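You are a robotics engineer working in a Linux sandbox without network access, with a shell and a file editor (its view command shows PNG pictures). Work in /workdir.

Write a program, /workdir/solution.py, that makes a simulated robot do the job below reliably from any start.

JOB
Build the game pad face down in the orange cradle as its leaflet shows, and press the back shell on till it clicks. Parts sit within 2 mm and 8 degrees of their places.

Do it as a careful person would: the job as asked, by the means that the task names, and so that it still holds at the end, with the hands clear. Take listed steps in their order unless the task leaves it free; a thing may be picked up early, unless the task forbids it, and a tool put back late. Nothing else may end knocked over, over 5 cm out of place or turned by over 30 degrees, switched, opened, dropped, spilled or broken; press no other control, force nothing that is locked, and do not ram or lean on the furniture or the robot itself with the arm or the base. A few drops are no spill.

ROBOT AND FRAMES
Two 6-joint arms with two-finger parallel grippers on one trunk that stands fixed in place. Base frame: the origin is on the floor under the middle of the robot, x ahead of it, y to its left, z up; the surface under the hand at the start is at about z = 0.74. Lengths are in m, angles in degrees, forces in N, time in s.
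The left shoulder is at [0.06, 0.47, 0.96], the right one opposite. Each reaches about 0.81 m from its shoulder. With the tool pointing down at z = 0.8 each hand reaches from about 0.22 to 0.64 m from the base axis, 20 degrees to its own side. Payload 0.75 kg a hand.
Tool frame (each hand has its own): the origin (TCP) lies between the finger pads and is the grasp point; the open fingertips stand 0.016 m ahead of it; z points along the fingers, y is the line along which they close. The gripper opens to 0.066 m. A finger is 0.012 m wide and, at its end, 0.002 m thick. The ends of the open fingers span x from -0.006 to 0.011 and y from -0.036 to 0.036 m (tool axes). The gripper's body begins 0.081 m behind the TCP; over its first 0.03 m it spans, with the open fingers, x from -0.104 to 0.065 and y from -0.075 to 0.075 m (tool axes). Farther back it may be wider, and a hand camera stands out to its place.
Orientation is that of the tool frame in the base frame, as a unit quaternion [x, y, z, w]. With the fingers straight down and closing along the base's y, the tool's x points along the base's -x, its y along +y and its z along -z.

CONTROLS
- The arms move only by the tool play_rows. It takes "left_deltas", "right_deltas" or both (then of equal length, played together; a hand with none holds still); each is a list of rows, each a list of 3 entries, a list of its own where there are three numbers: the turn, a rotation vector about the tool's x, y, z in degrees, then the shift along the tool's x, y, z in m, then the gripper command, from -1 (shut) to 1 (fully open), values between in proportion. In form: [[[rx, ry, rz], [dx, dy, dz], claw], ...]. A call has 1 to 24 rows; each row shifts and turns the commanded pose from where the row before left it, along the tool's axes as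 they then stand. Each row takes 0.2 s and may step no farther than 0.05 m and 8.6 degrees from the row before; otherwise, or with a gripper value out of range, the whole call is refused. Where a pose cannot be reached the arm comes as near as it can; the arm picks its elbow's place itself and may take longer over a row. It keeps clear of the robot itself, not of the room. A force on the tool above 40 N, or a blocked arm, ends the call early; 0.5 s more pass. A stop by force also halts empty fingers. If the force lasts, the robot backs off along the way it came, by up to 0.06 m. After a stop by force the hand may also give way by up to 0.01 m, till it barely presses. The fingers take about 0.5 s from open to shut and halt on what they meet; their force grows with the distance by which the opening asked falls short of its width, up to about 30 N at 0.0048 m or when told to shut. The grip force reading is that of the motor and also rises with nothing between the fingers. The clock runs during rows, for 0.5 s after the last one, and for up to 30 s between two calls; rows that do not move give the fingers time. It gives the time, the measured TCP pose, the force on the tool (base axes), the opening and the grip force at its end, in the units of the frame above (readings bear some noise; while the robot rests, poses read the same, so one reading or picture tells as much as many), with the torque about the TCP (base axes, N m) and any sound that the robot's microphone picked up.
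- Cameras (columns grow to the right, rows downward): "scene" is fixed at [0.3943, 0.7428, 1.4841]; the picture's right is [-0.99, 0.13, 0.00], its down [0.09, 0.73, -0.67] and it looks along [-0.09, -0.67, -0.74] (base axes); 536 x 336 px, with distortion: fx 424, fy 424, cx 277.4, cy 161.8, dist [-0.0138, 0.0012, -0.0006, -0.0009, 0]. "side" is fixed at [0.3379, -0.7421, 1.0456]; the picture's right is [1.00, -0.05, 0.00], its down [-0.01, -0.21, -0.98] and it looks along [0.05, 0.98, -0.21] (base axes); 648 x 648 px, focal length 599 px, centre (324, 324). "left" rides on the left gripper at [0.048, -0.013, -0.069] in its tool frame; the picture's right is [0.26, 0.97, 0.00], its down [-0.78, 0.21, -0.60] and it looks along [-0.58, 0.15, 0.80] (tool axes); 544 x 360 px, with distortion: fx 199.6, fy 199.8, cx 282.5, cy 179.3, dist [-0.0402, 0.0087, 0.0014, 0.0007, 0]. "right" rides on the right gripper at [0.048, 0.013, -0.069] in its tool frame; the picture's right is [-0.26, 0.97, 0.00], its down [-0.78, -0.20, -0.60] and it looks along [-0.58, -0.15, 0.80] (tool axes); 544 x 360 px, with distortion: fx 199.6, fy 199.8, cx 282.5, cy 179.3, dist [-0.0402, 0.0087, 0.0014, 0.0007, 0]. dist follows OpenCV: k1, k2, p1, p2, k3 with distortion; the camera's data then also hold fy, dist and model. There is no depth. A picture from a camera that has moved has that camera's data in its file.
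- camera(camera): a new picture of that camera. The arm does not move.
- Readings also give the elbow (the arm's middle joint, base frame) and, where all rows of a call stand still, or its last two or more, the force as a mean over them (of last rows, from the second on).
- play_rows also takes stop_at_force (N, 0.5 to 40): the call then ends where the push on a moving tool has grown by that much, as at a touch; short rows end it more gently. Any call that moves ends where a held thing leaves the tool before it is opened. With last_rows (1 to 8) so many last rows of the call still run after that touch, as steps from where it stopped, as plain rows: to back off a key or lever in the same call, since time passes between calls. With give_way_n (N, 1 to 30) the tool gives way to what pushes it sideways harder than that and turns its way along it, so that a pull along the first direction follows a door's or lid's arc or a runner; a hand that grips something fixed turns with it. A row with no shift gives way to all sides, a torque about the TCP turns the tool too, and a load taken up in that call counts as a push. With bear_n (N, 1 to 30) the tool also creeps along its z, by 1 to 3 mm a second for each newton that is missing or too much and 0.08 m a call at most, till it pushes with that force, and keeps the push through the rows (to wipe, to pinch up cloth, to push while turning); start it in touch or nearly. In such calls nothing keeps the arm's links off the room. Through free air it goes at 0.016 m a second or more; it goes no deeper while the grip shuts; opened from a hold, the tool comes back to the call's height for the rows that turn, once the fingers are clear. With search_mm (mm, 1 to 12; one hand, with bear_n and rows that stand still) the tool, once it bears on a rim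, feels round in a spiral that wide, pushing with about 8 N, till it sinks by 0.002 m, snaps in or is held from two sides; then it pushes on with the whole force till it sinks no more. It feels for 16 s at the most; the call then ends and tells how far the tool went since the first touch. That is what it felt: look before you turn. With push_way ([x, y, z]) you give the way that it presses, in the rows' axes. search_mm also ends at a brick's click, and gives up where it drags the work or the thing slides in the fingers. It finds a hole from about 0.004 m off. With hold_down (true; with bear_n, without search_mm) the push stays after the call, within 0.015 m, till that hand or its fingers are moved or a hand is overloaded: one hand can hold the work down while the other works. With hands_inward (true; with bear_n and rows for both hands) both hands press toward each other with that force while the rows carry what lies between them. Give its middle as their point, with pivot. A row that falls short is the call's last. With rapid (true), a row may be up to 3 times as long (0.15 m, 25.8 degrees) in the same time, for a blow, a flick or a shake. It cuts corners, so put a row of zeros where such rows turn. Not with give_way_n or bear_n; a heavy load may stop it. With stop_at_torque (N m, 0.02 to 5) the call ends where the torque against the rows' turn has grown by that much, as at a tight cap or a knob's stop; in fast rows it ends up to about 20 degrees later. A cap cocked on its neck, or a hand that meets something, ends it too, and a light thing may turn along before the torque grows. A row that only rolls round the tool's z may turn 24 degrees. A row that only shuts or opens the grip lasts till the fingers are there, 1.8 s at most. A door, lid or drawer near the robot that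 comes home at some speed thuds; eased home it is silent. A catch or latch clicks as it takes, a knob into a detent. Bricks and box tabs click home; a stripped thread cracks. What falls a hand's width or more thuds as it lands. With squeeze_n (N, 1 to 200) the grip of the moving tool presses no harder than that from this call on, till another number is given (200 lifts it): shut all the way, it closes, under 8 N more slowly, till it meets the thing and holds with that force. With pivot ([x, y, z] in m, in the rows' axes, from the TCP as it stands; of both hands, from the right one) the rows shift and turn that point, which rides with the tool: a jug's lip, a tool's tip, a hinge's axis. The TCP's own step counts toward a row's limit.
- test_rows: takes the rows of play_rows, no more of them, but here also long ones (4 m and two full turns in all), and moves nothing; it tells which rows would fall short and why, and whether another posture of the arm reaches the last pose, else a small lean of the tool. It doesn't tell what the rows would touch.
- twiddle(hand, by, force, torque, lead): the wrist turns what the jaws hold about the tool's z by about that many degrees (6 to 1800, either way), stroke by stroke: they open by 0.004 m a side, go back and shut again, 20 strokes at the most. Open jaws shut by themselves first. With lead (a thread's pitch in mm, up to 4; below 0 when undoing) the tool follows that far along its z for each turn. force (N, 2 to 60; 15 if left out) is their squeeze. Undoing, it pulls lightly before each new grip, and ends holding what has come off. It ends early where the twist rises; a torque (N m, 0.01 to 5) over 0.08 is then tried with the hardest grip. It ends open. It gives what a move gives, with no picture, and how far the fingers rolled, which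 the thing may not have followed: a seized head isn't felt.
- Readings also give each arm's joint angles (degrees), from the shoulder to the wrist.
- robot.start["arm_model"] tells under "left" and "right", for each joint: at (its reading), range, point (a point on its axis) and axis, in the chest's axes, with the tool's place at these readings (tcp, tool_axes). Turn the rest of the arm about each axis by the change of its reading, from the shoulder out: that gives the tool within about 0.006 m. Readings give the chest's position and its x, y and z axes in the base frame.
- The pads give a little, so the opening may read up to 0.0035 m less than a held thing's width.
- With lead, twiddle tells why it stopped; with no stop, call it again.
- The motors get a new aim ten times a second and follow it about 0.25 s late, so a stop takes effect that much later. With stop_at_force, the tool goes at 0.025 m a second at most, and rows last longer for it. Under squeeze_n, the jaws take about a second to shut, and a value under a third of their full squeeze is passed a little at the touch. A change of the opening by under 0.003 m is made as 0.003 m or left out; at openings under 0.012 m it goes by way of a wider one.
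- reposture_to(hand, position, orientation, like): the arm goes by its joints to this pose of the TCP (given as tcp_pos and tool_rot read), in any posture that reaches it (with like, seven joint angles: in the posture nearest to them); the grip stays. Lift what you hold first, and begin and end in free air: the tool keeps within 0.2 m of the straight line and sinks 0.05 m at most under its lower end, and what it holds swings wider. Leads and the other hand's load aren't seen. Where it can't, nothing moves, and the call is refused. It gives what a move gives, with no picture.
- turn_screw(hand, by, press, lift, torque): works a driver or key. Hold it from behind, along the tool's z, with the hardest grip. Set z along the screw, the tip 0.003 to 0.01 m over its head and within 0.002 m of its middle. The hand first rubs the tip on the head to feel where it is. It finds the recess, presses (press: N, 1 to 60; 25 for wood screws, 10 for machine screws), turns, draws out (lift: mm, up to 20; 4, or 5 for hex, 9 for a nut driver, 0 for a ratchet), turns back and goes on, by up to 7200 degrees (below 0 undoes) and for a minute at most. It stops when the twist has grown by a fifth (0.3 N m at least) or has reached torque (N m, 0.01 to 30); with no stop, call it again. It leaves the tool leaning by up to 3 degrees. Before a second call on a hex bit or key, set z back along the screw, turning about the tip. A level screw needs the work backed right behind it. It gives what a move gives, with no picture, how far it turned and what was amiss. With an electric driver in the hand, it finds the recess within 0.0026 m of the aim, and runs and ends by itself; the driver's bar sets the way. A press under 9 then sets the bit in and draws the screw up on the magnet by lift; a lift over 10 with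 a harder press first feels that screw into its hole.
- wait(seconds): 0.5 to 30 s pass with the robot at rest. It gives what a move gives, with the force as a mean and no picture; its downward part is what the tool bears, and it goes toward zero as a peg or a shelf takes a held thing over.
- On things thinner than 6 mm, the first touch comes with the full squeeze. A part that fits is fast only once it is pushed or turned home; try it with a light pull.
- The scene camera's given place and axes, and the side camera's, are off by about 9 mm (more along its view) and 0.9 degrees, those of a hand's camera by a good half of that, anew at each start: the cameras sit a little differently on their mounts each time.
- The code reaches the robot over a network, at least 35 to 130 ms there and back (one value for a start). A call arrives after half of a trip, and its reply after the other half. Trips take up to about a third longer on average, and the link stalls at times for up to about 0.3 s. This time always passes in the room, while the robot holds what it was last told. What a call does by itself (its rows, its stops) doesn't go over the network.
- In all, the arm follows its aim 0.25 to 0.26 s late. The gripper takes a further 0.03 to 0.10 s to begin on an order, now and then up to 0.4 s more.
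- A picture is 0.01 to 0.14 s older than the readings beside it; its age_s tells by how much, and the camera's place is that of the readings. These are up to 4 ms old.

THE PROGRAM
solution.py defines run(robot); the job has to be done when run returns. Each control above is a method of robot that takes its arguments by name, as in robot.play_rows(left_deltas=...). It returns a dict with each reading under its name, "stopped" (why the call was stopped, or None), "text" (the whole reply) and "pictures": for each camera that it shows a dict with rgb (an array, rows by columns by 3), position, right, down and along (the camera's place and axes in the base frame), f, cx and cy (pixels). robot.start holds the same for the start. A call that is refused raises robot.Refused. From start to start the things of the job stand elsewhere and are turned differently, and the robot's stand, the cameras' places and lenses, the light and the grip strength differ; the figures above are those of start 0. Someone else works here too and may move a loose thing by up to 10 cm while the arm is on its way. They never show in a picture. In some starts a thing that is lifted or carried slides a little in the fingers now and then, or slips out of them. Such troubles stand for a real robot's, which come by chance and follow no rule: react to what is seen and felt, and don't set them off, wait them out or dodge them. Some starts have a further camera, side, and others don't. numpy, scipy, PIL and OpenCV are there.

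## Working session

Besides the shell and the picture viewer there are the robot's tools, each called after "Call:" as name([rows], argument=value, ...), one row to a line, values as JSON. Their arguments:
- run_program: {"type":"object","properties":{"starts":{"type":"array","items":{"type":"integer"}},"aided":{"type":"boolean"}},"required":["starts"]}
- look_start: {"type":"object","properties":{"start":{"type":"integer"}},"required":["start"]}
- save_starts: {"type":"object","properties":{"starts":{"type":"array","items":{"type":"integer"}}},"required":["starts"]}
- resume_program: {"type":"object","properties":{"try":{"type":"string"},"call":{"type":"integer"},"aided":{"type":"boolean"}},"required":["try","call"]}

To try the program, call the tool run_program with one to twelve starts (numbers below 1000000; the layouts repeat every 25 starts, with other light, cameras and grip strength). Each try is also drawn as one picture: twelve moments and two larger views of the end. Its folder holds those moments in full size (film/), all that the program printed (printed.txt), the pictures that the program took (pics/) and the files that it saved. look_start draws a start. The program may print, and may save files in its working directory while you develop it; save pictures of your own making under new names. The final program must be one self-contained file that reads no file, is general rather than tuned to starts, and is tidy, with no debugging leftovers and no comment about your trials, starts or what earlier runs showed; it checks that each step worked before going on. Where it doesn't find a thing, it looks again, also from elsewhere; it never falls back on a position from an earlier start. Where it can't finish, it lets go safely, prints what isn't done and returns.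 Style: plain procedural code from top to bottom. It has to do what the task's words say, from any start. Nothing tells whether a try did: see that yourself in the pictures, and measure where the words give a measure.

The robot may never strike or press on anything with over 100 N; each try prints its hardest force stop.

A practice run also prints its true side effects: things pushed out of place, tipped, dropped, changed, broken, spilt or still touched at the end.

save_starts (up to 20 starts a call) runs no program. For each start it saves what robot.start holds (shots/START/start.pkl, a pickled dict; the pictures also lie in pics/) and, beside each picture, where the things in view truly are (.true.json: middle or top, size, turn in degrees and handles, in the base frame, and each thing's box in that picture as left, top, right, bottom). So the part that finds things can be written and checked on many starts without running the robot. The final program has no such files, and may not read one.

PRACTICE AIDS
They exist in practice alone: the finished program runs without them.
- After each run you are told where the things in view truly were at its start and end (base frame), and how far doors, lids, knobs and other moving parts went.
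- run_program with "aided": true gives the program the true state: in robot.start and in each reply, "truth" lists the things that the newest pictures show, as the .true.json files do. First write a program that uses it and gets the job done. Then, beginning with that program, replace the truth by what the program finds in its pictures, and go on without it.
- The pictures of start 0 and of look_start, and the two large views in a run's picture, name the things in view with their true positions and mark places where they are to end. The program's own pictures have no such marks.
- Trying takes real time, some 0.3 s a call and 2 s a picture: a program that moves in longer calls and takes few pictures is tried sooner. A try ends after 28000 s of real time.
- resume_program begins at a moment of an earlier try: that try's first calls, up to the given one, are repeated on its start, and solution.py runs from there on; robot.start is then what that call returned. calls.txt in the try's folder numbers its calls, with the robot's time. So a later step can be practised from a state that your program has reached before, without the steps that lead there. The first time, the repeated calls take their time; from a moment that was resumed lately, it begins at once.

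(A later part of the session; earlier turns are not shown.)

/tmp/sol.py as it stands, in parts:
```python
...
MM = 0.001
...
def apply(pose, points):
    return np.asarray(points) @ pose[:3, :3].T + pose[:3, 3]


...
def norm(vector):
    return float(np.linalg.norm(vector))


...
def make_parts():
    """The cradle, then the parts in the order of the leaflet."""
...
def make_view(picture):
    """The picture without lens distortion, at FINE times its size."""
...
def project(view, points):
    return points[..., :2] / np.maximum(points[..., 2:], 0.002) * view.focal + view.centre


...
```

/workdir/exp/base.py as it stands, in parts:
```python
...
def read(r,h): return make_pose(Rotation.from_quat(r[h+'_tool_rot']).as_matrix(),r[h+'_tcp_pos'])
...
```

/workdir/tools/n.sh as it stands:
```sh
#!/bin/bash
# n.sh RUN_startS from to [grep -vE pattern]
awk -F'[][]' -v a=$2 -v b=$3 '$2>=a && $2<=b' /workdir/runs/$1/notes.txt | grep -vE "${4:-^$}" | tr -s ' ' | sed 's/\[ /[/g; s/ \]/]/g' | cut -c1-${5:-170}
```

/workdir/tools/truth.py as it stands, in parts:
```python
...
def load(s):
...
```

```bash
cd /workdir && export OMP_NUM_THREADS=1 OPENBLAS_NUM_THREADS=1 && ls runs/035_start442 && bash tools/n.sh 035_start442 270 330 "zzzz" 230 | tail -60; cat exp/devhooks.py; cat tools/see.py; cat tools/dropsum.py
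```

```text
calls.txt
ck_1.pkl
ck_10.pkl
ck_11.pkl
ck_12.pkl
ck_13.pkl
ck_2.pkl
ck_3.pkl
ck_4.pkl
ck_5.pkl
ck_6.pkl
ck_7.pkl
ck_8.pkl
ck_9.pkl
film
film.png
log.pkl
notes.txt
pics
printed.txt
solution.py
[300] recognise menu contact pad s0.68 q0.58 n135 t0.00 d0.20 [-24.28 0.94 -5.67 0.06 -1.49 1.67]
[300] plan menu contact pad right w36.0 g8 c0.0 lean 10 tilt 23 cost 0.44 spot None q [51. 44. 83. -14. 46. 62.]
[302] track front shell s0.92 q0.63 n921 t0.02 d0.17 [0.06 -0.22 -0.06 -0.13 0.21 0.23]
[302] recognise menu contact pad s0.59 q0.46 n177 t0.00 d0.14 [-10.23 0.6 -0.83 -0.01 -0. 1.02]
[302] recognise menu contact pad s0.53 q0.44 n152 t0.00 d0.14 [10.12 -0.84 -0.87 0.07 0.12 0.83]
[302] recognise menu contact pad s0.59 q0.45 n178 t0.00 d0.14 [-10.35 -1.75 5.65 0.62 -0.16 0.85]
[302] recognise menu contact pad s0.51 q0.35 n128 t0.00 d0.15 [14.32 -10.64 -11.15 1.76 7.66 -2.32]
[302] recognise menu contact pad s0.52 q0.35 n149 t0.01 d0.14 [-30.16 3.6 -3.58 -1.3 -5.96 0.63]
[302] recognise menu contact pad s0.51 q0.42 n154 t0.00 d0.14 [9.94 1.68 5.63 0.07 0.12 0.85]
[302] recognise menu contact pad s0.58 q0.45 n174 t0.00 d0.14 [-10.35 3.3 -7.38 -0.02 -0.06 0.9]
[302] recognise menu contact pad s0.51 q0.37 n140 t0.01 d0.14 [-17.75 5.36 -3.47 -0.73 -3.97 -1.13]
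[302] recognise menu contact pad s0.52 q0.42 n157 t0.00 d0.14 [-0.07 -0.42 -0.09 0.06 0.09 -0.26]
[302] recognise menu contact pad s0.59 q0.46 n177 t0.00 d0.14 [-10.23 0.6 -0.83 -0.01 -0. 1.02]
[302] plan menu contact pad right w36.0 g8 c0.0 lean 10 tilt 26 cost 0.39 spot None q [52. 43. 85. -19. 44. 68.]
[305] track front shell s0.93 q0.62 n670 t0.00 d0.17 [-0.19 -0.15 -0.25 0.05 -0.47 -0.02]
[305] track menu contact pad s0.57 q0.43 n190 t0.00 d0.14 [-0.49 0.98 -0.19 -0.07 -0.12 0.09]
[305] plan menu contact pad right w36.0 g8 c0.0 lean 10 tilt 26 cost 0.32 spot None q [52. 44. 84. -20. 45. 68.]
[306] nudge [-0.5 3.09 -1.05 -0.92 -1.64 1.12] miss [-1.28 -0.22 0.17]
[307] track front shell s0.93 q0.62 n585 t0.02 d0.15 [-0.11 0.02 0.1 -0.23 -0.19 -0.08]
[307] track menu contact pad s0.54 q0.30 n199 t0.01 d0.12 [-0.62 0.16 -0.01 0.12 0.43 0.68]
[308] nudge [-0.5 2.49 -1.17 -0.76 -1.36 0.39] miss [-0.84 0.01 0.27]
[309] nudge [0.06 0.37 -0.03 -0.61 -0.36 0.44] miss [0.98 0.92 2.48]
[309] tips over table 3.29 part 5.93 26.68
[310] closed 34.00 of 36.00 force 9.10 [-0.2, 0.4, 4.5]
[311] nudge [-0. -1.42 0.03 0.47 1.31 -0.66] miss [-0.57 -0.12 -0.84]
[312] track front shell s0.93 q0.60 n471 t0.02 d0.14 [0.2 -0.01 0.01 0.09 0.11 0.02]
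[312] track menu contact pad s0.35 q0.18 n124 t0.01 d0.10 [-0.92 -1.56 0.59 -0.16 -0.07 0.02]
[312] SLIPPED? TRUE [419, -94, 757] y-94 t154
[312] track menu contact pad s0.36 q0.19 n129 t0.01 d0.10 [-1.71 -1.69 0.5 -0.2 -0.11 -0.16]
[315] track front shell s0.79 q0.41 n770 t0.02 d0.14 [-0.18 -0.06 -0.04 -0.1 -0.27 0.3]
[315] track menu contact pad s0.42 q0.28 n148 t0.01 d0.10 [-1.11 -1.68 0.1 -0.11 0.37 -0.19]
[315] SLIPPED? TRUE [458, -66, 788] y90 t179
[315] track menu contact pad s0.41 q0.28 n141 t0.01 d0.10 [-1.12 -1.59 0.08 -0.1 0.35 -0.2]
[316] nudge [-0.02 1.55 -0.2 0.02 -1.37 0.53] miss [1.07 1.95 2.17]
[317] track front shell s0.81 q0.39 n796 t0.01 d0.13 [-0.06 -0.17 0.07 -0.28 0.1 -0.04]
[317] track menu contact pad s0.42 q0.30 n145 t0.02 d0.10 [-2.15 -2.14 0.37 -0.12 0.18 0.29]
[317] SLIPPED? TRUE [459, -63, 776] y90 t179
[317] track menu contact pad s0.44 q0.31 n150 t0.02 d0.10 [-2.3 -2.19 0.4 -0.14 0.16 0.22]
[318] nudge [0.03 0.59 0.07 -0.23 -0.11 0.34] miss [0.7 -0.63 0.19]
[318] at gate [0.2 -0.17 -0.1 0.61 0.7 7.77] TRUE [459, -65, 770] y90 t179
[319] nudge [-0.01 0.52 0.1 0.26 -0.64 -0.12] miss [0.28 -0.83 0.99]
[319] lower [-0.02 -0.18 -0.01 0.83 0.27 3.09] [-2.2, -2.0, 0.8]
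[320] nudge [0.04 0.26 0.1 0.08 -0.51 0.07] miss [0.5 -0.11 1.93]
[320] lower [0.09 -0.07 -0. 0.11 0.5 2.01] [-1.4, -2.6, 4.3]
[321] nudge [0. 0.19 0.14 0.11 -0.32 0.] miss [0.5 -0.11 2.52]
[321] lower [0.09 -0.07 -0. 0.11 0.5 2.01] [-1.6, -2.2, 4.5]
[323] nudge [0.2 -3.12 0.06 0.22 3.06 -0.31] miss [-1.05 0.26 -1.66]
[326] track front shell s0.95 q0.59 n877 t0.02 d0.15 [0.22 -0.39 0.13 0.3 0.23 -0.07]
[326] track menu contact pad s0.63 q0.53 n193 t0.00 d0.14 [-7.68 -0.13 0.3 0.32 1.46 3.68]
[326] RESULT menu contact pad True [-5.8 -0.26 0.28 -0.32 0.02 1.3] TRUE [459, -64, 764] y90 t173
[329] track front shell s0.84 q0.48 n765 t0.02 d0.17 [-0.57 0.19 0.11 -0.15 -0.12 -0.32]
[329] track first menu key none
[329] track second menu key none
[329] track direction key s0.74 q0.57 n56 t0.01 d0.18 [0.61 -1.41 0.07 -0.16 0.52 0.2]
[329] track orange button s0.96 q0.61 n53 t0.02 d0.19 [2.98 0.77 0.28 -0.02 0.08 0.82]
[329] track teal button s1.00 q0.65 n52 t0.01 d0.18 [3.63 0.45 1.57 0.04 0.19 0.98]
[329] track white button s1.00 q0.79 n61 t0.01 d0.17 [2.01 0.25 0.79 0.26 0.01 0.96]
[329] track purple button s0.96 q0.53 n51 t0.02 d0.17 [2.84 0.16 1.05 0.03 0.1 0.85]
[329] track menu contact pad s0.61 q0.46 n133 t0.00 d0.15 [0.08 -0.35 -0.34 0.19 -0.8 2.]
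[329] REVIEW True ['direction key']


import pickle as _pickle, time as _time, os as _os, traceback as _tb
np.set_printoptions(precision=2, suppress=True, linewidth=200)
DEV = SimpleNamespace(calls=[], notes=[], leads=[], fits=[], replay=False, hook=None, job=None)
_U = np.array([57.296] * 3 + [1e3] * 3)
def note(*a):
    s = f"[{len(DEV.calls)}] " + " ".join(f"{x:.2f}" if isinstance(x, (float, np.floating)) else str(x) for x in a)
    DEV.notes.append(s)
def note_fit(what, job, view, part, fit, pose):
    if DEV.hook: DEV.hook(what, job, view, part, fit, pose)
    if fit is None: return note("  " + what, part.name, "none")
    note("  " + what, part.name, f"s{fit.share:.2f} q{fit.quality:.2f} n{fit.count} t{fit.tint:.2f} d{norm(fit.pose[:3, 3]):.2f}", to_twist(inverse(pose) @ fit.pose) * _U)
    DEV.fits.append(dict(call=len(DEV.calls), what=what, name=part.name, hand=view.arm.hand, q=view.arm.q, eye=view.arm.eye, held=getattr(load_of(job, view.arm), 'name', None), fit=vars(fit), prior=pose, opening=view.arm.opening, gains=view.arm.gains, world=world_in(view), others={p.name: where(p) for p in job.parts if p.pose is not None}))
def note_lead(arm, step, miss):
    DEV.leads.append((arm.hand, arm.q, joints_for(arm.hand, arm.command), step, miss, len(DEV.calls)))
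RESUME = None
def _truth(part):
    n = {'circuit board': 'pad circuit board'}.get(part.name, 'menu key' if 'menu key' in part.name else 'pad button' if part.name.endswith('button') else part.name)
    T = [t for t in (DEV.calls[-1][2].get('truth') or []) if t['name'] == n] if DEV.calls and not isinstance(DEV.calls[-1][2], str) else []
    return min(T, key=lambda t: norm(t['centre'] - where(part)[:3, 3])) if T and part.pose is not None else None
def truth_of(part):
    t = _truth(part)
    return f"TRUE {[round(x * 1e3) for x in t['centre']]} y{t['yaw']:.0f} t{t['tilt']}" if t else ""
def true_done(part):
    t = _truth(part)
    return bool(t) and t['foot_top_z'][0] < .7535 + (part.seat[2, 3] if part.kind != 'shell' else 0) and t['tilt'] < 8 and t['foot_top_z'][0] > .745
def checkpoint(job, part):
    note("=====", part.name, "t", job.reply["time_s"])
    if not DEV.replay:
        d = dict(vars(job)); d.pop("robot"); d["reply"] = dict(job.reply); d["bare"] = np.packbits(job.bare)
        _pickle.dump(d, open(f"ck_{job.parts.index(part) if 0 else [p.name for p in job.parts].index(part.name)}.pkl", "wb"))
def resumed(robot):
    if RESUME is None: return None
    d = _pickle.loads(RESUME); d["bare"] = np.unpackbits(d["bare"]).reshape(MAP_SIZE) > 0
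    DEV.job = SimpleNamespace(robot=robot, **d)
    for p, n in zip(DEV.job.parts, make_parts()):
        for k, v in vars(n).items():
            if k in KINDS[n.kind] or k == "grips" or not hasattr(p, k) or k == "mesh" and p.kind != "shell": setattr(p, k, v)
        if not hasattr(p.mesh, "light"): p.mesh.light = 1.0
    if not hasattr(DEV.job, "riders"): DEV.job.riders = []
    return DEV.job
_begin, _look_round = begin, look_round
def begin(robot):
    DEV.job = resumed(robot) or _begin(robot)
    return DEV.job
def look_round(job):
    return RESUME is not None or _look_round(job)
class _Rec:
    def __init__(s, robot): s.r = robot; s.start = robot.start; s.Refused = robot.Refused
    def __getattr__(s, name):
        def f(**kw):
            try: r = getattr(s.r, name)(**kw)
            except s.r.Refused as e:
                DEV.calls.append((name, kw, str(e))); note("REFUSED", name, e); raise
            c = dict(r)
            if c.get('pictures'): c['pictures'] = {k: {**p, 'rgb': cv2.imencode('.png', p['rgb'])[1]} for k, p in c['pictures'].items()}
            DEV.calls.append((name, kw, c))
            odd = [l for l in r.get('text', '').split('\n') if name != 'camera' and 'every row' not in l and not l.startswith(('time_s', 'left', 'right', 'chest', 'stops so far'))]
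            if odd: note("TEXT", name, " | ".join(odd)[:300])
            return r
        return f
_run = run
def run(robot):
    t = _time.time(); c = _time.process_time()
    try: _run(_Rec(robot))
    except Exception:
        note(_tb.format_exc()); raise
    finally:
        if not DEV.replay:
            note("real", _time.time() - t, "cpu", _time.process_time() - c)
            open('notes.txt', 'w').write("\n".join(DEV.notes) + "\n")
            _pickle.dump(dict(start=dict(robot.start), calls=DEV.calls, leads=DEV.leads, fits=DEV.fits, resume=RESUME), open('log.pkl', 'wb'))
# see.py RUN out cols width item... ; item = call[:name[:mode]]  mode: r raw, p prior, f fit (default), add m<N> for margin
exec(open('/workdir/tools/off.py').read())
d,out,cols,w=sys.argv[1],sys.argv[2],int(sys.argv[3]),int(sys.argv[4])
L=pickle.load(open(glob.glob(f'/workdir/runs/{d}*/log.pkl')[0] if '_' not in d else f'/workdir/runs/{d}/log.pkl','rb'))
P={p.name:p for p in make_parts()};ims=[];lab=[]
for it in sys.argv[5:]:
    a=it.split(':');c=int(a[0]);name=a[1].replace('_',' ') if len(a)>1 else '';mode=a[2] if len(a)>2 else 'f'
    while L['calls'][c-1][0]!='camera': c+=1
    pic=dict(next(iter(L['calls'][c-1][2]['pictures'].values())));pic['rgb']=cv2.imdecode(pic['rgb'],1);v=make_view(pic)
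    F=[f for f in L['fits'] if f['call']==c and name and name in f['name']]
    gam=.5 if 'g' in mode else .7
    if not F: ims.append((255*(np.clip(v.image,0,255)/255)**gam).astype('u1')[:,:,::-1].copy());lab.append(str(c));continue
    f=max(F,key=lambda f:f['fit']['quality']) if 'p' not in mode else F[0]
    B=[(0,P[f['name']].mesh,f['prior'] if 'p' in mode else f['fit']['pose']),(FINGERS,finger_mesh(f['opening']),f['eye'])]+[(1,P[n].mesh,f['world']@T) for n,T in f['others'].items() if n!=f['name']]
    m=int(mode.split('m')[1]) if 'm' in mode else 24
    if 'r' in mode:
        cc,s=window_for(v,B,0,m);ims.append(cv2.resize((255*(np.clip(cut_out(v,cc,s),0,255)/255)**gam).astype('u1')[:,:,::-1],None,fx=3,fy=3,interpolation=cv2.INTER_CUBIC))
    else: ims.append(overlay(v,B,0,m,gam))
    lab.append(f"{c} {f['name'][:12]} s{f['fit']['share']:.2f}")
sheet(ims,out,cols,w,lab)
import re,glob,sys
for f in sorted(glob.glob(f'/workdir/runs/{sys.argv[1]}_*/notes.txt')):
    L=open(f).read().split('\n');cur=None;out=[]
    for l in L:
        m=re.match(r'\[(\d+)\] (.*)',l)
        if not m: continue
        c,t=m[1],m[2]
        if t.startswith('====='): cur=None
        if t.startswith('FORCED'):
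            cur=[f"{c} {t[12:].split('[')[0]}"];out.append(cur)
        elif cur is not None:
            if t.startswith('LOST'): cur.append(t[t.find('TRUE'):] if 'TRUE' in t else '')
            elif t.startswith('plan'):
                s='p'+re.search(r' (w\S+ g\d)',t)[1].replace(' ','')+'t'+re.search(r'tilt (\d+)',t)[1]+'/'+str(int(float(re.search(r'cost ([\d.]+)',t)[1])))
                if not cur[-1].startswith('p'): cur.append(s)
                else: cur[-1]=s
            elif t.startswith('LOCATE'): cur.append('L'+c)
            elif t.startswith('MOVED'): cur.append('M')
            elif t.startswith('FAILED'): cur.append('F'+c)
            elif t.startswith('closed'): cur.append('c')
            elif t.startswith('put down'): cur.append('D')
            elif t.startswith('at gate'): cur.append('g')
            elif t.startswith('RESULT'): cur.append(('shell' if 'front shell' in t else '')+('OK' if 'True' in t else 'no'))
            elif t.startswith(('GAVE','WEDGED','STILL','STOP')): cur.append(t[:7]+c)
    for o in out: print(f.split('/')[3][4:],' '.join(o)[:300])
```

```bash
cd /workdir && cat src/g_moving.py src/e_belief.py
```

```text
# ---------------------------------------------------------------- what the hands must keep clear of

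STAND_FRONT, STAND_TOP = 0.175, 0.835


@cache
def hand_points(opening):
    """Points on the fingers and on the gripper's body, with its camera and room to draw back, in the tool's frame."""
    outline = ((52, -62), (66, -73), (68, -95), (68, -120), (64, -145), (40, -175), (0, -200),
               (-110, -170), (-110, -130), (-110, -88), (-70, -84))
    points = [[(x, y, -73) for x in (-35, 0, 35) for y in np.linspace(-78, 78, 7)],
              [(x, y, z) for x, z in outline for y in (-25, 0, 25)]]
    for side in (1, -1):
        rings = [at_height(*level) for level in finger_levels(opening, side)]
        rings += [rings[-1] + share * (rings[-2] - rings[-1]) for share in (0.1, 0.2, 0.35, 0.5, 0.75)]
        points += rings + [(ring + np.roll(ring, 1, axis=0))[::2] / 2 for ring in rings]
    return np.vstack(points) * MM


def cells(points):
    return tuple(np.clip(np.rint((points[:, :2] - MAP_CORNER) / MM), 0, MAP_SIZE - 1).astype(int).T)


def height_map(job, without=None):
    """How high the robot's stand and the known parts reach over each square millimetre."""
    heights = np.full(MAP_SIZE, TABLE_Z, np.float32)
    heights[:int((STAND_FRONT - MAP_CORNER[0]) / MM)] = STAND_TOP
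    lens = SimpleNamespace(focal=10 / MM, centre=np.array([110, 110]))
    for part in job.parts:
        if part.pose is not None and part is not without:
            row, column = np.clip(np.ravel(cells(where(part)[None, :3, 3])), 110, MAP_SIZE - 110)
            above = shift(*(MAP_CORNER + (row * MM, column * MM)), TABLE_Z + 10) @ rot("z", -90) @ DOWN
            near = render(lens, [(TARGET, part.mesh, inverse(above) @ where(part))], np.zeros(2), (220, 220)).near
            window = heights[row - 110:row + 110, column - 110:column + 110]
            np.maximum(window, TABLE_Z + 10 - 1 / np.maximum(near, 0.1), out=window)
    return heights


def widened(heights, millimetres):
    return cv2.dilate(heights, np.ones((2 * millimetres + 1,) * 2, np.uint8))


def clearance(heights, points):
    return float(np.min(points[:, 2] - heights[cells(points)]))


# ---------------------------------------------------------------- moving the arms

# A joint stays put until its command leads it by sag + friction. Per joint (degrees): a constant, the sag per
# load, the friction, and the friction per load. These are refined with every move. GIVE: how soft each one is.
LEAD = np.array([[0, 0, 0.22, 0], [0, -1.2, 0.2, 0.5], [0, -1.2, 0.15, 0.4],
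                 [0, -8, 0.17, 0], [0, -8, 0.2, 0], [0, 0, 0.27, 0]], float)
LEAD_DOUBT = np.array([[0.05, 0, 0.1, 0], [0.2, 0.3, 0.1, 0.2], [0.2, 0.4, 0.1, 0.2],
                       [0.2, 6, 0.1, 2], [0.2, 6, 0.1, 2], [0.1, 0, 0.1, 0]])
GIVE = np.array([1, 1, 1, 5, 5, 5])
COMMAND_SCATTER = twist_scale(0.17, 0.5)
PARK = {"left": shift(0.3, 0.42, 1.0) @ DOWN, "right": shift(0.3, -0.42, 1.0) @ DOWN}


class Dropped(Exception):
    """The held part has slipped out of the fingers."""


def read_pose(reply, hand):
    return make_pose(Rotation.from_quat(reply[hand + "_tool_rot"]).as_matrix(), reply[hand + "_tcp_pos"])


def take_readings(job, reply):
    job.reply = reply
    for arm in job.arms:
        arm_moved(job, arm, joints_for(arm.hand, read_pose(reply, arm.hand)))
        arm.opening = reply[arm.hand + "_gripper_width"]


def row_between(start, end, claw):
    step = to_twist(inverse(start) @ end)
    return [np.degrees(step[:3]).round(2).tolist(), step[3:].round(4).tolist(), claw]


def play(job, arm, poses, **options):
    """Take the arm's command through these poses. False if the robot cut the move short."""
    rows = []
    for pose in poses:
        while True:
            step = to_twist(inverse(arm.command) @ pose)
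            pieces = np.ceil(max(np.degrees(norm(step[:3])) / 8.5, norm(step[3:]) / 0.049, 1))
            rows.append(row_between(np.eye(4), from_twist(step / pieces), arm.claw))
            arm.command = arm.command @ from_twist(np.r_[np.radians(rows[-1][0]), rows[-1][1]])
            if pieces == 1:
                break
    for first in range(0, len(rows), 24):
        take_readings(job, job.robot.play_rows(**{arm.hand + "_deltas": rows[first:first + 24]}, **options))
        cut_short = job.reply["stopped"] or "out of reach" in job.reply["text"]
        if cut_short:
            note("STOP", job.reply["stopped"])  #dev
            arm.command, arm.in_step = forward(arm.hand, arm.q + friction(arm, arm.q)[0]), False
            break
    if load_of(job, arm) and (arm.opening < arm.empty_at or "left the tool" in job.reply["text"]):
        raise Dropped
    return not cut_short


def friction(arm, q):
    """For each joint the lead of the command at which it hangs slack, and the further lead at which it moves."""
    loads = gravity_loads(q)
    return arm.lead[:, 0] + arm.lead[:, 1] * loads, np.maximum(arm.lead[:, 2] + arm.lead[:, 3] * np.abs(loads), 0.05)


def joint_slopes(arm, q):
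    return slopes_of(lambda angles: forward(arm.hand, angles), q)


def learn_friction(arm, ways):
    """Refine the arm's leads from where it has come to rest, its joints having last turned these ways (-1 to 1)."""
    loads = gravity_loads(arm.q)
    terms = (np.eye(6)[..., None] * np.c_[np.ones(6), loads, ways, ways * np.abs(loads)]).reshape(6, -1)
    scatter = np.linalg.inv(joint_slopes(arm, arm.q)) * COMMAND_SCATTER
    noise = scatter @ scatter.T + np.diag((0.04 + friction(arm, arm.q)[1] * (1.08 - np.abs(ways))) ** 2)
    arm.lead_doubt[::4, ::4] += np.eye(6) * (0.01 + 0.01 * min(norm(arm.q - arm.learnt_at), 10)) ** 2
    shared = arm.lead_doubt @ terms.T
    gain = shared @ np.linalg.inv(terms @ shared + noise)
    miss = joints_for(arm.hand, arm.command) - arm.q - terms @ arm.lead.ravel()
    note_lead(arm, ways, miss)  #dev
    arm.lead += (gain @ miss).reshape(6, 4) / max(1, np.abs(miss).max())
    arm.lead_doubt -= gain @ shared.T
    arm.learnt_at = arm.q


def get_in_step(job, arm):
    """In free air, give the arm an absolute command, so that the program knows what it is aiming at."""
    pose = forward(arm.hand, arm.q + friction(arm, arm.q)[0])
    try:
        take_readings(job, job.robot.reposture_to(hand=arm.hand, position=pose[:3, 3].tolist(),
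                                                  orientation=Rotation.from_matrix(pose[:3, :3]).as_quat().tolist()))
    except job.robot.Refused:
        return
    arm.command, arm.in_step = pose, True


def claw_for(opening):
    return float(np.clip(opening / 0.033 - 1, -1, 1))


def set_jaws(job, arm, opening, squeeze=200):
    arm.claw = claw_for(opening)
    play(job, arm, [arm.command], squeeze_n=squeeze)


def route(job, arm, goal, margin):
    """Tool poses, a row apart, that lead to the goal with this margin over everything on the way."""
    load, start = load_of(job, arm), where(arm)
    heights, points = widened(height_map(job, load), 12), hand_points(arm.opening)
    if load:
        points = np.vstack([points, apply(load.pose, np.vstack([load.mesh.start, load.mesh.middle]))])
    angles = np.linspace(joints_for(arm.hand, start), joints_for(arm.hand, goal), 41)
    wrists = np.linspace(apply(start, (0, 0, -HAND_LENGTH)), apply(goal, (0, 0, -HAND_LENGTH)), 41)
    poses = [make_pose(forward(arm.hand, q)[:3, :3], wrist) @ shift(0, 0, HAND_LENGTH)
             for q, wrist in zip(angles, wrists)]
    places = np.array([pose[:2, 3] for pose in poses])
    needed = np.array([max(0, margin - clearance(heights, apply(pose, points))) for pose in poses])
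    lifts = np.max(needed - 0.5 * np.linalg.norm(places - places[:, None], axis=2), axis=1)
    poses = ([shift(0, 0, lift) @ start for lift in np.arange(0, lifts[0], 0.002)]
             + [shift(0, 0, lift) @ pose for lift, pose in zip(lifts, poses)]
             + [shift(0, 0, lift) @ goal for lift in np.arange(0, lifts[-1], 0.002)[::-1]])
    effort = np.cumsum([0] + [max(angle_between(a, b) / 7.5, norm(a[:3, 3] - b[:3, 3]) / 0.035, 1e-6)
                              for a, b in zip(poses, poses[1:])])
    pace = np.cumsum([0.25, 0.6] + [1] * int(np.ceil(max(effort[-1] - 1.7, 0))) + [0.6, 0.25])
    stops = np.minimum(np.interp(pace / pace[-1] * effort[-1], effort, np.arange(len(poses))), len(poses) - 1.000001)
    return [poses[int(stop)] @ from_twist(stop % 1 * to_twist(inverse(poses[int(stop)]) @ poses[int(stop) + 1]))
            for stop in stops]


def travel(job, arm, goal):
    """Move through free air to a tool pose, after parking the other arm. False if it doesn't get there."""
    for other in job.arms:
        if other is not arm and not other.parked and goal is not PARK[arm.hand]:
            travel(job, other, PARK[other.hand])
    for margin in (0.02, 0.045):
        if not arm.in_step:
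            low = clearance(height_map(job, load_of(job, arm)), apply(where(arm), hand_points(arm.opening)))
            if low < 0.04:
                play(job, arm, [shift(0, 0, lift) @ arm.command for lift in (0.01, 0.025, 0.04)])
            get_in_step(job, arm)
        path = np.array([arm.q] + [motor_angles(arm, pose) for pose in route(job, arm, goal, margin)])
        commands = []
        for q, step in zip(path[1:], np.diff(path, axis=0)):
            slack, band = friction(arm, q)
            commands.append(forward(arm.hand, q + slack + band * np.tanh(step / 0.05)))
        arrived = play(job, arm, commands + commands[-1:])
        arm.parked = arrived and goal is PARK[arm.hand]
        if arrived:
            learn_friction(arm, np.tanh((path[-1] - path[-2]) / 0.3))
            return True
    return False


def make_gauge(frame, degrees, millimetres):
    """Matrix that gives a twist of the tool a length over 1 where this frame in it strays by more than these."""
    return adjoint(inverse(frame)) / twist_scale(degrees, millimetres)[:, None]


def nudge(job, arm, goal, touching=False):
    """One short, straight move. Gives how far (mm) the fingertips have stayed above the goal."""
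    wanted = motor_angles(arm, goal)
    slopes, (slack, band), step = joint_slopes(arm, wanted), friction(arm, wanted), wanted - arm.q
    length = max(norm(slopes[3:] @ step) / 0.012, np.degrees(norm(slopes[:3] @ step)) / 4)
    shares = np.sin(np.linspace(0, np.pi / 2, int(1.5 * length) + 2)) if length > 0.25 else [1]
    ways = np.tanh(1.5 * step / np.linalg.norm(np.linalg.inv(slopes) * COMMAND_SCATTER, axis=1))
    play(job, arm, [forward(arm.hand, wanted + slack + ways * band + (share - 1) * step) for share in shares])
    short = (apply(where(arm), FINGERTIP) - apply(goal, FINGERTIP))[2] / MM
    if arm.in_step and not touching and short < 2:
        learn_friction(arm, ways)
    note("  nudge", step, "miss", (apply(where(arm), FINGERTIP) - apply(goal, FINGERTIP)) * 1e3)  #dev
    return short


def settle(job, arm, goal, gauge, tries):
    """Nudge the tool until it is at the goal, as near as the gauge asks. False if something holds it up."""
    held_up = 0
    for done in range(tries):
        if norm(gauge @ to_twist(inverse(goal) @ where(arm))) < 1 + 0.5 * done / tries:
            break
        held_up = held_up + 1 if nudge(job, arm, goal) > 2.5 else 0
        if held_up == 2 or not arm.in_step:
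            return False
    return True


def pressing(arm):
    """The lead of the joints' commands, per metre of depth, with which the soft arm pushes straight down."""
    fall = -where(arm)[2, :3] @ joint_slopes(arm, arm.q)[3:]
    return GIVE * fall / (GIVE * fall @ fall)


def rub(job, arm, goal):
    """Slide toward a tool pose while pressing down lightly and swinging from side to side."""
    press, (slack, band) = 2.5 * MM * pressing(arm), friction(arm, arm.q)
    path = np.linspace(arm.q, motor_angles(arm, goal), 9)
    path[1::2, 0] += np.degrees(1.7 * MM / norm(goal[:2, 3] - SHOULDER[arm.hand][:2])) * np.array([1, -1, 1, -1])
    ways, commands = np.sign(press), []
    for q, step in zip(path[1:], np.diff(path, axis=0)):
        ways = np.clip(ways + step / 0.01, -1, 1)
        commands.append(forward(arm.hand, q + slack + press + band * ways))
    play(job, arm, commands)

# ---------------------------------------------------------------- where things are: one Kalman filter for all

# An arm's errors: joint offsets and the give of shoulder and elbow (degrees), the place of its base, a fixed twist
# of the tool, and a twist that drifts as the posture changes.
DRIFT = twist_scale(0.25, 0.7)
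ARM_DOUBT = np.r_[0.8, 1.0, 1.2, 2.0, 2.0, 2.0, 0.5, 1.0, 3 * MM, 3 * MM, 4 * MM, twist_scale(0.3, 1.0), DRIFT]
TOOL_OFFSET = np.array([0, 0, 0, -1.1, 0, -2.5]) * MM


def tool_pose(arm, q, errors=None):
    """Where the tool truly is when the motors read q."""
    errors = arm.errors if errors is None else errors
    upper, fore = np.sin(np.radians([q[1] + UPPER_ARM_BEND, q[1] + q[2]]))
    give = np.r_[0, errors[6] * (0.8 * upper + 0.5 * fore), errors[7] * 0.5 * fore, 0, 0, 0]
    return (shift(*errors[8:11]) @ forward(arm.hand, q + errors[:6] + give)
            @ from_twist(TOOL_OFFSET + errors[11:17] + errors[17:]))


def motor_angles(arm, pose):
    """What the motors read when the tool truly is at this pose."""
    q = joints_for(arm.hand, pose)
    for _ in range(4):
        q = joints_for(arm.hand, forward(arm.hand, q) @ inverse(tool_pose(arm, q)) @ pose)
    return q


def arm_moved(job, arm, q):
    keep, slot = np.exp(-(0.6 + norm((q - arm.q) * (1.5, 1.5, 1, 0.7, 0.7, 0.4))) / 60), arm.slot[17:]
    arm.q = q
    arm.errors[17:] *= keep
    job.doubt[slot] *= keep
    job.doubt[:, slot] *= keep
    job.doubt[slot, slot] += (1 - keep ** 2) * DRIFT ** 2


def where(thing):
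    """Pose in the base frame of a hand or a part."""
    if thing.kind == "arm":
        return tool_pose(thing, thing.q)
    return thing.pose if thing.parent is None else where(thing.parent) @ thing.pose


def sensitivity(job, thing):
    """How the pose of a hand or a part twists with each state of the filter."""
    matrix = np.zeros((6, len(job.doubt)))
    if thing.kind == "arm":
        matrix[:, thing.slot] = slopes_of(lambda errors: tool_pose(thing, thing.q, errors), thing.errors)
        return matrix
    matrix[:, thing.slot] = np.eye(6)
    return matrix if thing.parent is None else matrix + adjoint(inverse(thing.pose)) @ sensitivity(job, thing.parent)


def relative(job, frame, part):
    """Pose of a part as seen from a hand, another part or (None) the base, and its sensitivity."""
    if frame is None:
        return where(part), sensitivity(job, part)
    pose = inverse(where(frame)) @ where(part)
    return pose, sensitivity(job, part) - adjoint(inverse(pose)) @ sensitivity(job, frame)


def loosen(job, part, doubt):
    job.doubt[np.ix_(part.slot, part.slot)] += doubt


def attach(job, part, parent):
    """From now on the part rides with this hand or part, or (None) stays on the table."""
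    change = np.eye(len(job.doubt))
    part.pose, change[part.slot] = relative(job, parent, part)
    part.parent, job.doubt = parent, change @ job.doubt @ change.T


def suppose(job, part, pose, doubt, parent=None):
    """Drop what was known about a part and start from this pose."""
    part.pose, part.parent = pose, parent
    job.doubt[part.slot] = 0
    job.doubt[:, part.slot] = 0
    loosen(job, part, doubt)


def correct(job, matrix, information, pull, noise):
    """Take in a measurement of matrix @ state, given by its information and its weighted surprise."""
    shared = job.doubt @ matrix.T
    gain = shared @ np.linalg.inv(information @ (matrix @ shared + noise) + np.eye(len(matrix)))
    job.doubt -= gain @ information @ shared.T
    job.doubt = (job.doubt + job.doubt.T) / 2
    step = gain @ pull
    for arm in job.arms:
        arm.errors = arm.errors + step[arm.slot]
    for part in job.parts:
        if part.pose is not None:
            part.pose = part.pose @ from_twist(step[part.slot])
```

```bash
cd /workdir && sed -n 95,268p src/d_vision.py; cat tools/ed.py; cat tools/plancases.py | head -40
```

```text
def slopes(image):
    return cv2.Sobel(image, cv2.CV_32F, 1, 0, scale=1 / 8), cv2.Sobel(image, cv2.CV_32F, 0, 1, scale=1 / 8)


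def window_for(view, bodies, owner, margin):
    """Corner and size of the part of the picture round a body, or None if it is out of view."""
    points = np.vstack([apply(pose, mesh.start) for who, mesh, pose in bodies if who == owner])
    pixels = project(view, points)
    low = np.maximum(pixels.min(axis=0) - margin, 0).astype(int) // 4 * 4
    high = np.minimum(pixels.max(axis=0) + margin, view.size).astype(int) // 4 * 4
    return (low, high - low) if points[:, 2].max() > 0.02 and np.all(high - low >= 16) else None


def cut_out(view, corner, size):
    return view.image[corner[1]:corner[1] + size[1], corner[0]:corner[0] + size[0]]


# ---------------------------------------------------------------- matching the drawing to the picture

CLOSE_SEARCH = ((10, True), (5, True))
WIDE_SEARCH = ((16, False), (8, True), (5, True))
PLAIN_EDGE = np.exp(-np.arange(-5, 6) ** 2 / 6).astype(np.float32)


def edge_field(image):
    """Colour gradients, saturated so that faint and strong edges count nearly alike."""
    field = np.dstack(slopes(cv2.GaussianBlur(image, (0, 0), 0.9)))
    return field / np.sqrt(np.sum(field ** 2, axis=2, keepdims=True) + 36)


def best_shift(view, bodies, owner, up, reach):
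    """Slide the first body, level, over the picture by up to reach pixels: the best score and its pose there."""
    window, pose = window_for(view, bodies, owner, 8), bodies[0][2]
    if window is None:
        return 0.0, pose
    corner, size = window
    step = 4 if size.prod() > 60000 else 2
    reach = int(np.ceil(reach / step))
    drawing = render(view, bodies, corner, size, 2 / step)
    who = drawing.owner[drawing.face[::2, ::2]]
    drawn = edge_field(cv2.resize(shade(drawing, up)[drawing.face], None, fx=0.5, fy=0.5, interpolation=cv2.INTER_AREA))
    drawn *= (grow(who == owner, 1) & ~(grow(who == FINGERS, 2) & (owner != FINGERS)))[..., None]
    around = size + 2 * reach * step
    seen = cv2.getRectSubPix(view.image, tuple(map(int, around)), tuple(map(float, corner + (size - 1) / 2)))
    seen = edge_field(cv2.resize(seen, tuple(map(int, around // step)), interpolation=cv2.INTER_AREA))
    score = sum(cv2.matchTemplate(seen[..., c:c + 3].copy(), drawn[..., c:c + 3].copy(), cv2.TM_CCORR) for c in (0, 3))
    pixels = (np.array(np.unravel_index(score.argmax(), score.shape))[::-1] - reach) * step
    edge = (who == owner) & (np.sum(drawn ** 2, axis=2) > 0.3)
    if not edge.any():
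        return 0.0, pose
    middle = rays(view, corner + step * np.argwhere(edge).mean(axis=0)[::-1]) / drawing.near[::2, ::2][edge].mean()
    ray = rays(view, project(view, middle) + pixels)
    return float(score.max() / (np.sum(drawn ** 2) + 5)), shift(*ray * (up @ middle) / (up @ ray) - middle) @ pose


def profiles(image, pixels, normals, half):
    """Colour slopes across edges, averaged a little along them."""
    across = np.arange(-half - 1, half + 2)[None, :, None] * normals[:, None]
    total = 0
    for side in (-2, 0, 2):
        places = (pixels[:, None] + across + side * normals[:, None, ::-1] * (1, -1)).astype(np.float32)
        total = total + cv2.remap(image, places, None, cv2.INTER_LINEAR, borderMode=cv2.BORDER_REPLICATE)
    return (total[:, 2:] - total[:, :-2]) / 6


def match_edges(view, bodies, owner, up, reach, adapt):
    """Points on the body's drawn edges, and how well the picture fits at each offset across them."""
    window = window_for(view, bodies, owner, 14)
    if window is None:
        return None
    corner, size = window
    drawing = render(view, bodies, corner, size)
    colour = shade(drawing, up)
    sharp = colour[drawing.face]
    jump = np.zeros(drawing.face.shape, bool)
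    jump[:, 1:] |= cv2.transform(cv2.absdiff(sharp[:, 1:], sharp[:, :-1]), np.ones((1, 3))) > 18
    jump[1:] |= cv2.transform(cv2.absdiff(sharp[1:], sharp[:-1]), np.ones((1, 3))) > 18
    who = drawing.owner[drawing.face]
    vague = drawing.paint[drawing.face] == list(PAINT).index("vague")
    usable = jump & grow(who == owner, 1) & ~grow(vague | (who == FINGERS) & (owner != FINGERS), 6)
    row, column = np.nonzero(usable[8:-8, 8:-8])
    keep = np.unique(row // 3 * size[0] + column // 3, return_index=True)[1]
    keep = keep[np.linspace(0, len(keep) - 1, min(len(keep), 1200)).astype(int)]
    row, column = row[keep] + 8, column[keep] + 8
    beside = np.array([(0, 0), (0, -1), (-1, 0)])
    side = beside[drawing.near[row[:, None] + beside[:, 0], column[:, None] + beside[:, 1]].argmax(axis=1)]
    row, column = row + side[:, 0], column + side[:, 1]
    own = who[row, column] == owner
    row, column = row[own], column[own]
    if len(row) < 12:
        return None
    inner = ~grow(jump, 2)
    adapted = adapt_colours(drawing, colour, cut_out(view, corner, size), inner)
    faces = drawing.face[inner & (who == owner)]
    tint = np.median(off_colour(adapted[faces], colour[faces])) if len(faces) else 0.0
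    colour = adapted if adapt else colour
    if size.prod() < 50000:
        drawn = cv2.resize(colour[render(view, bodies, corner, size, 2).face], None, fx=0.5, fy=0.5,
                           interpolation=cv2.INTER_AREA)
    else:
        drawn = colour[drawing.face]
    dx, dy = slopes(cv2.GaussianBlur(sharp, (0, 0), 1.5))
    patch = np.mgrid[-2:3, -2:3].reshape(2, 1, -1)
    dx, dy = (d[row[:, None] + patch[0], column[:, None] + patch[1]] for d in (dx, dy))
    angle = 0.5 * np.arctan2(2 * np.sum(dx * dy, axis=(1, 2)), np.sum(dx * dx - dy * dy, axis=(1, 2)))
    normals, pixels = np.c_[np.cos(angle), np.sin(angle)], np.c_[column, row].astype(float)
    taper = np.hanning(13)[1:-1].astype(np.float32)
    model = profiles(cv2.GaussianBlur(drawn, (0, 0), 1.4), pixels, normals, 5)
    seen = profiles(view.image, pixels + corner, normals, 5 + reach)
    seen = np.lib.stride_tricks.sliding_window_view(seen, len(taper), axis=1)
    shared = np.einsum("nsck,nkc->ns", seen, model * taper[:, None])
    seen_power = np.einsum("nsck,nsck,k->ns", seen, seen, taper)
    model_power = np.einsum("nkc,nkc,k->n", model, model, taper)[:, None]
    fit = shared / np.sqrt((seen_power + 0.08 * model_power + 15) * (model_power + 15))
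    if adapt:
        step = np.einsum("nsck,k->nsc", seen, PLAIN_EDGE * taper) / np.sqrt(PLAIN_EDGE ** 2 @ taper)
        single = np.sum(np.einsum("nkc,k->nc", model, PLAIN_EDGE * taper) ** 2, axis=1)[:, None] + 15
        single = single > 0.85 * model_power * (PLAIN_EDGE ** 2 @ taper)
        fit = np.maximum(fit, 0.75 * single * np.linalg.norm(step, axis=2) / np.sqrt(seen_power + 20))
    points = rays(view, pixels + corner) / drawing.near[row, column, None]
    return SimpleNamespace(points=points, pixels=pixels + corner, normals=normals, fit=fit, tint=float(tint))


def off_colour(seen, painted):
    """How far colours are from their paint, allowing for shade and for glare."""
    seen, painted = ((colours + 8) / np.sum(colours + 8, axis=-1, keepdims=True) - 1 / 3 for colours in (seen, painted))
    strength = np.sum(seen * painted, axis=-1, keepdims=True) / (np.sum(painted ** 2, axis=-1, keepdims=True) + 1e-9)
    return np.linalg.norm(seen - np.clip(strength, 0.4, 1.4) * painted, axis=-1)


def edge_offsets(edges, expected, spread):
    """For each edge point the best fitting offset near the expected one, and how well it fits."""
    reach = edges.fit.shape[1] // 2
    before, fit, after = edges.fit[:, :-2], edges.fit[:, 1:-1], edges.fit[:, 2:]
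    offsets = np.arange(1 - reach, reach) + 0.5 * (after - before) / np.maximum(2 * fit - before - after, 1e-6)
    merit = np.where((fit >= before) & (fit > after), fit, 0) / (1 + ((offsets - expected[:, None]) / spread) ** 2 / 4)
    best = np.arange(len(fit)), merit.argmax(axis=1)
    return np.where(merit[best] > 0, offsets[best], 0), np.where(merit[best] > 0, fit[best], 0)


def edge_motion(view, edges, pose, local):
    """How far edge points have moved across their edges at this pose, and how that changes with the pose."""
    points = apply(pose, local)
    moved = np.sum((project(view, points) - edges.pixels) * edges.normals, axis=1)
    along = np.c_[edges.normals, -np.sum(edges.normals * points[:, :2], axis=1) / points[:, 2]]
    along = (along * view.focal / points[:, 2:]) @ pose[:3, :3]
    return moved, np.c_[np.cross(local, along), along]


def fit_pose(view, bodies, owner, up, pose, prior, doubt, passes):
    """Refine a body's pose in the camera from the picture's edges, given a prior pose and its covariance."""
    stiffness, drawn_at = np.linalg.inv(doubt), next(p for who, _, p in bodies if who == owner)
    for reach, adapt in passes:
        moved = [(who, mesh, pose @ inverse(drawn_at) @ p if who == owner else p) for who, mesh, p in bodies]
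        edges = match_edges(view, moved, owner, up, reach, adapt)
        if edges is None:
            return None
        local = apply(inverse(pose), edges.points)
        noise = 0.6 ** 2 * (1 + len(local) / 100)
        for spread in np.geomspace(reach / 2, 0.7, 8):
            expected, jacobian = edge_motion(view, edges, pose, local)
            offsets, fit = edge_offsets(edges, expected, spread)
            error = offsets - expected
            weight = np.clip(fit * 2 - 0.8, 0, 1) ** 2 / (1 + (error / spread / 1.5) ** 2) ** 2
            information = jacobian.T @ (jacobian * weight[:, None]) / noise
            pull = jacobian.T @ (weight * error) / noise
            step = np.linalg.solve(information + stiffness, pull - stiffness @ to_twist(inverse(prior) @ pose))
            pose = pose @ from_twist(step)
    good = (fit > 0.55) & (np.abs(error) < 1.5)
    telling = (jacobian[:, 2:5] / (np.abs(local[:, :2]).max(), 1, 1) * edges.points[:, 2:] / view.focal) ** 2
    return SimpleNamespace(pose=pose, information=information, pull=pull - information @ step, share=good.mean(),
                           count=int(good.sum()), tint=edges.tint, quality=float(weight.mean()),
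                           support=(good @ telling + 1) / (telling.sum(axis=0) + 1))

def sub(path, *pairs):
    path='/workdir/'+path;s=open(path).read()
    for a,b in zip(pairs[::2],pairs[1::2]):
        assert a in s, (path,a)
        s=s.replace(a,b)
    open(path,'w').write(s)
def put(path, name, new):
    "replace the top-level function of that name"
    import re
    path='/workdir/'+path;s=open(path).read();a=s.index('\ndef '+name+'(')+1;m=re.compile(r'\n\n\n(?=\S)').search(s,a);b=m.end() if m else len(s)
    open(path,'w').write(s[:a]+(new.strip('\n')+'\n\n\n' if new else '')+s[b:])
exec(open('/workdir/tools/off.py').read())
C=pickle.load(open('/workdir/exp/cases2.pkl','rb'))
def case(k):
    global RESUME
    d,i,c,T=C[k];RESUME=open(f'/workdir/runs/{d}/ck_2.pkl','rb').read();job=resumed(None);p=job.parts[i];p.upset=p.touched=True;job.stumps[:]=False;job.failed=[]
    suppose(job,p,where(job.shell)@T,variance(1,1));return job,p
if sys.argv[0].endswith('plancases.py'):
  for k in map(int,sys.argv[1:]) if sys.argv[1:] else range(len(C)):
    job,p=case(k);t=time.time();DEV.notes.clear();plan=make_plan(job,p)
    s=plan and strain(plan.arm,where(p)@plan.grasp,hand_points(plan.opening),obstacles(job,p))
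    print(k,p.name[:6],(apply(C[k][3],p.size*UP/2)*1e3).round().astype(int).tolist(),' '.join(DEV.notes[-1].split(' q ')[0].replace('array','').split(p.name)[1].split()) if DEV.notes else None,f"take {s or 0:.1f} {time.time()-t:.0f}s",'<<<' if not plan or s>12 else '')
```

```bash
cd /workdir && export OMP_NUM_THREADS=1 OPENBLAS_NUM_THREADS=1 && cat src/b_mesh.py | sed -n 35,62p && cat > /tmp/pill.py <<'E'
exec(open('/workdir/tools/off.py').read())
P={p.name:p for p in make_parts()}
def ratio(view,pad,pose):
    pts=np.vstack([(0,0,2*MM),pad.mesh.middle[pad.mesh.middle[:,2]>4.05*MM]])
    b=cv2.remap(view.image,np.float32([project(view,apply(pose,pts))]),None,cv2.INTER_LINEAR)[0].sum(axis=1)
    return b[1:]/b[0]
out=[]
for f in sorted(glob.glob('/workdir/runs/03[45]_*/log.pkl')):
    L=pickle.load(open(f,'rb'));best={}
    for x in L['fits']:
        if 'contact pad' in x['name'] and x['held'] is None:
            k=x['call'],x['name']
            if k not in best or x['fit']['quality']>best[k]['fit']['quality']: best[k]=x
    for (c,n),x in best.items():
        if x['what']!='recognise' and '442' not in f: continue
        if x['fit']['share']<.4: continue
        pic=dict(next(iter(L['calls'][c-1][2]['pictures'].values())));pic['rgb']=cv2.imdecode(pic['rgb'],1);v=make_view(pic)
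        r=ratio(v,P[n],x['fit']['pose']);out.append((f.split('/')[3],c,n[:6],x['fit']['share'],norm(x['fit']['pose'][:3,3]),np.median(r),r.min()))
print(len(out))
for n in ('menu c','direct','button'):
  for lo,hi in ((0,.2),(.2,.3),(.3,1)):
    a=[o[5] for o in out if o[2]==n and lo<o[4]<hi and '442' not in o[0]]
    if a: print(n,lo,len(a),np.percentile(a,[0,50,90,100]).round(2))
for o in out:
    if o[5]>.75 and (o[4]<.25 or '442' in o[0]): print(o[:3],np.round(o[3:],2))
E
python /tmp/pill.py | head -60
```

```text
    low = [at_height(hole, levels[0][1]) for hole in holes]
    high = [at_height(hole, levels[-1][1]) for hole in holes]
    faces = [[rings[-1]] + high, [rings[0][::-1]] + low]
    for lower, upper in zip(rings, rings[1:]):
        faces += walls(lower, upper)
    for lower, upper in zip(low, high):
        faces += walls(lower[::-1], upper[::-1])
    return [(colour, loops) for loops in faces]


def slab(colour, outline, bottom, top, holes=()):
    return loft(colour, [(outline, bottom), (outline, top)], holes)


def make_mesh(faces):
    """Arrays (m) of the edges and planes of a list of (colour, loops) faces."""
    loops = [(i, loop * MM) for i, (_, face) in enumerate(faces) for loop in face]
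    normal = np.array([np.cross(face[0], np.roll(face[0], -1, axis=0)).sum(axis=0) for _, face in faces])
    return SimpleNamespace(
        start=np.vstack([loop for _, loop in loops]),
        end=np.vstack([np.roll(loop, -1, axis=0) for _, loop in loops]),
        face=np.concatenate([np.full(len(loop), i) for i, loop in loops]),
        normal=normal / np.linalg.norm(normal, axis=1, keepdims=True),
        middle=np.array([face[0].mean(axis=0) * MM for _, face in faces]),
        paint=np.array([list(PAINT).index(colour) for colour, _ in faces]), light=1.0)

182
menu c 0 23 [0.2  0.28 0.32 0.99]
menu c 0.2 1 [0.23 0.23 0.23 0.23]
menu c 0.3 19 [0.15 0.34 0.48 0.65]
direct 0 31 [0.24 0.28 0.32 0.33]
direct 0.2 1 [0.24 0.24 0.24 0.24]
direct 0.3 28 [0.17 0.41 0.76 0.94]
button 0 19 [0.26 0.33 0.36 0.38]
button 0.3 19 [0.16 0.34 0.46 0.66]
('035_start435', 265, 'menu c') [0.53 0.19 0.99 0.99]
('035_start442', 290, 'menu c') [0.43 0.14 1.52 1.51]
('035_start442', 296, 'menu c') [0.89 0.18 1.   0.99]
('035_start442', 300, 'menu c') [0.68 0.2  0.98 0.98]
('035_start442', 302, 'menu c') [0.59 0.14 1.13 1.04]
('035_start442', 305, 'menu c') [0.57 0.14 1.26 1.19]
('035_start442', 307, 'menu c') [0.54 0.12 1.57 1.53]
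('035_start442', 326, 'menu c') [0.63 0.14 0.99 0.96]
('035_start442', 329, 'menu c') [0.61 0.15 1.   0.98]
('035_start442', 379, 'menu c') [0.64 0.15 0.97 0.96]
('035_start442', 408, 'menu c') [0.66 0.15 1.   0.99]/tmp/pill.py:6: RuntimeWarning: divide by zero encountered in divide
  return b[1:]/b[0]
/tmp/pill.py:6: RuntimeWarning: invalid value encountered in divide
  return b[1:]/b[0]
```

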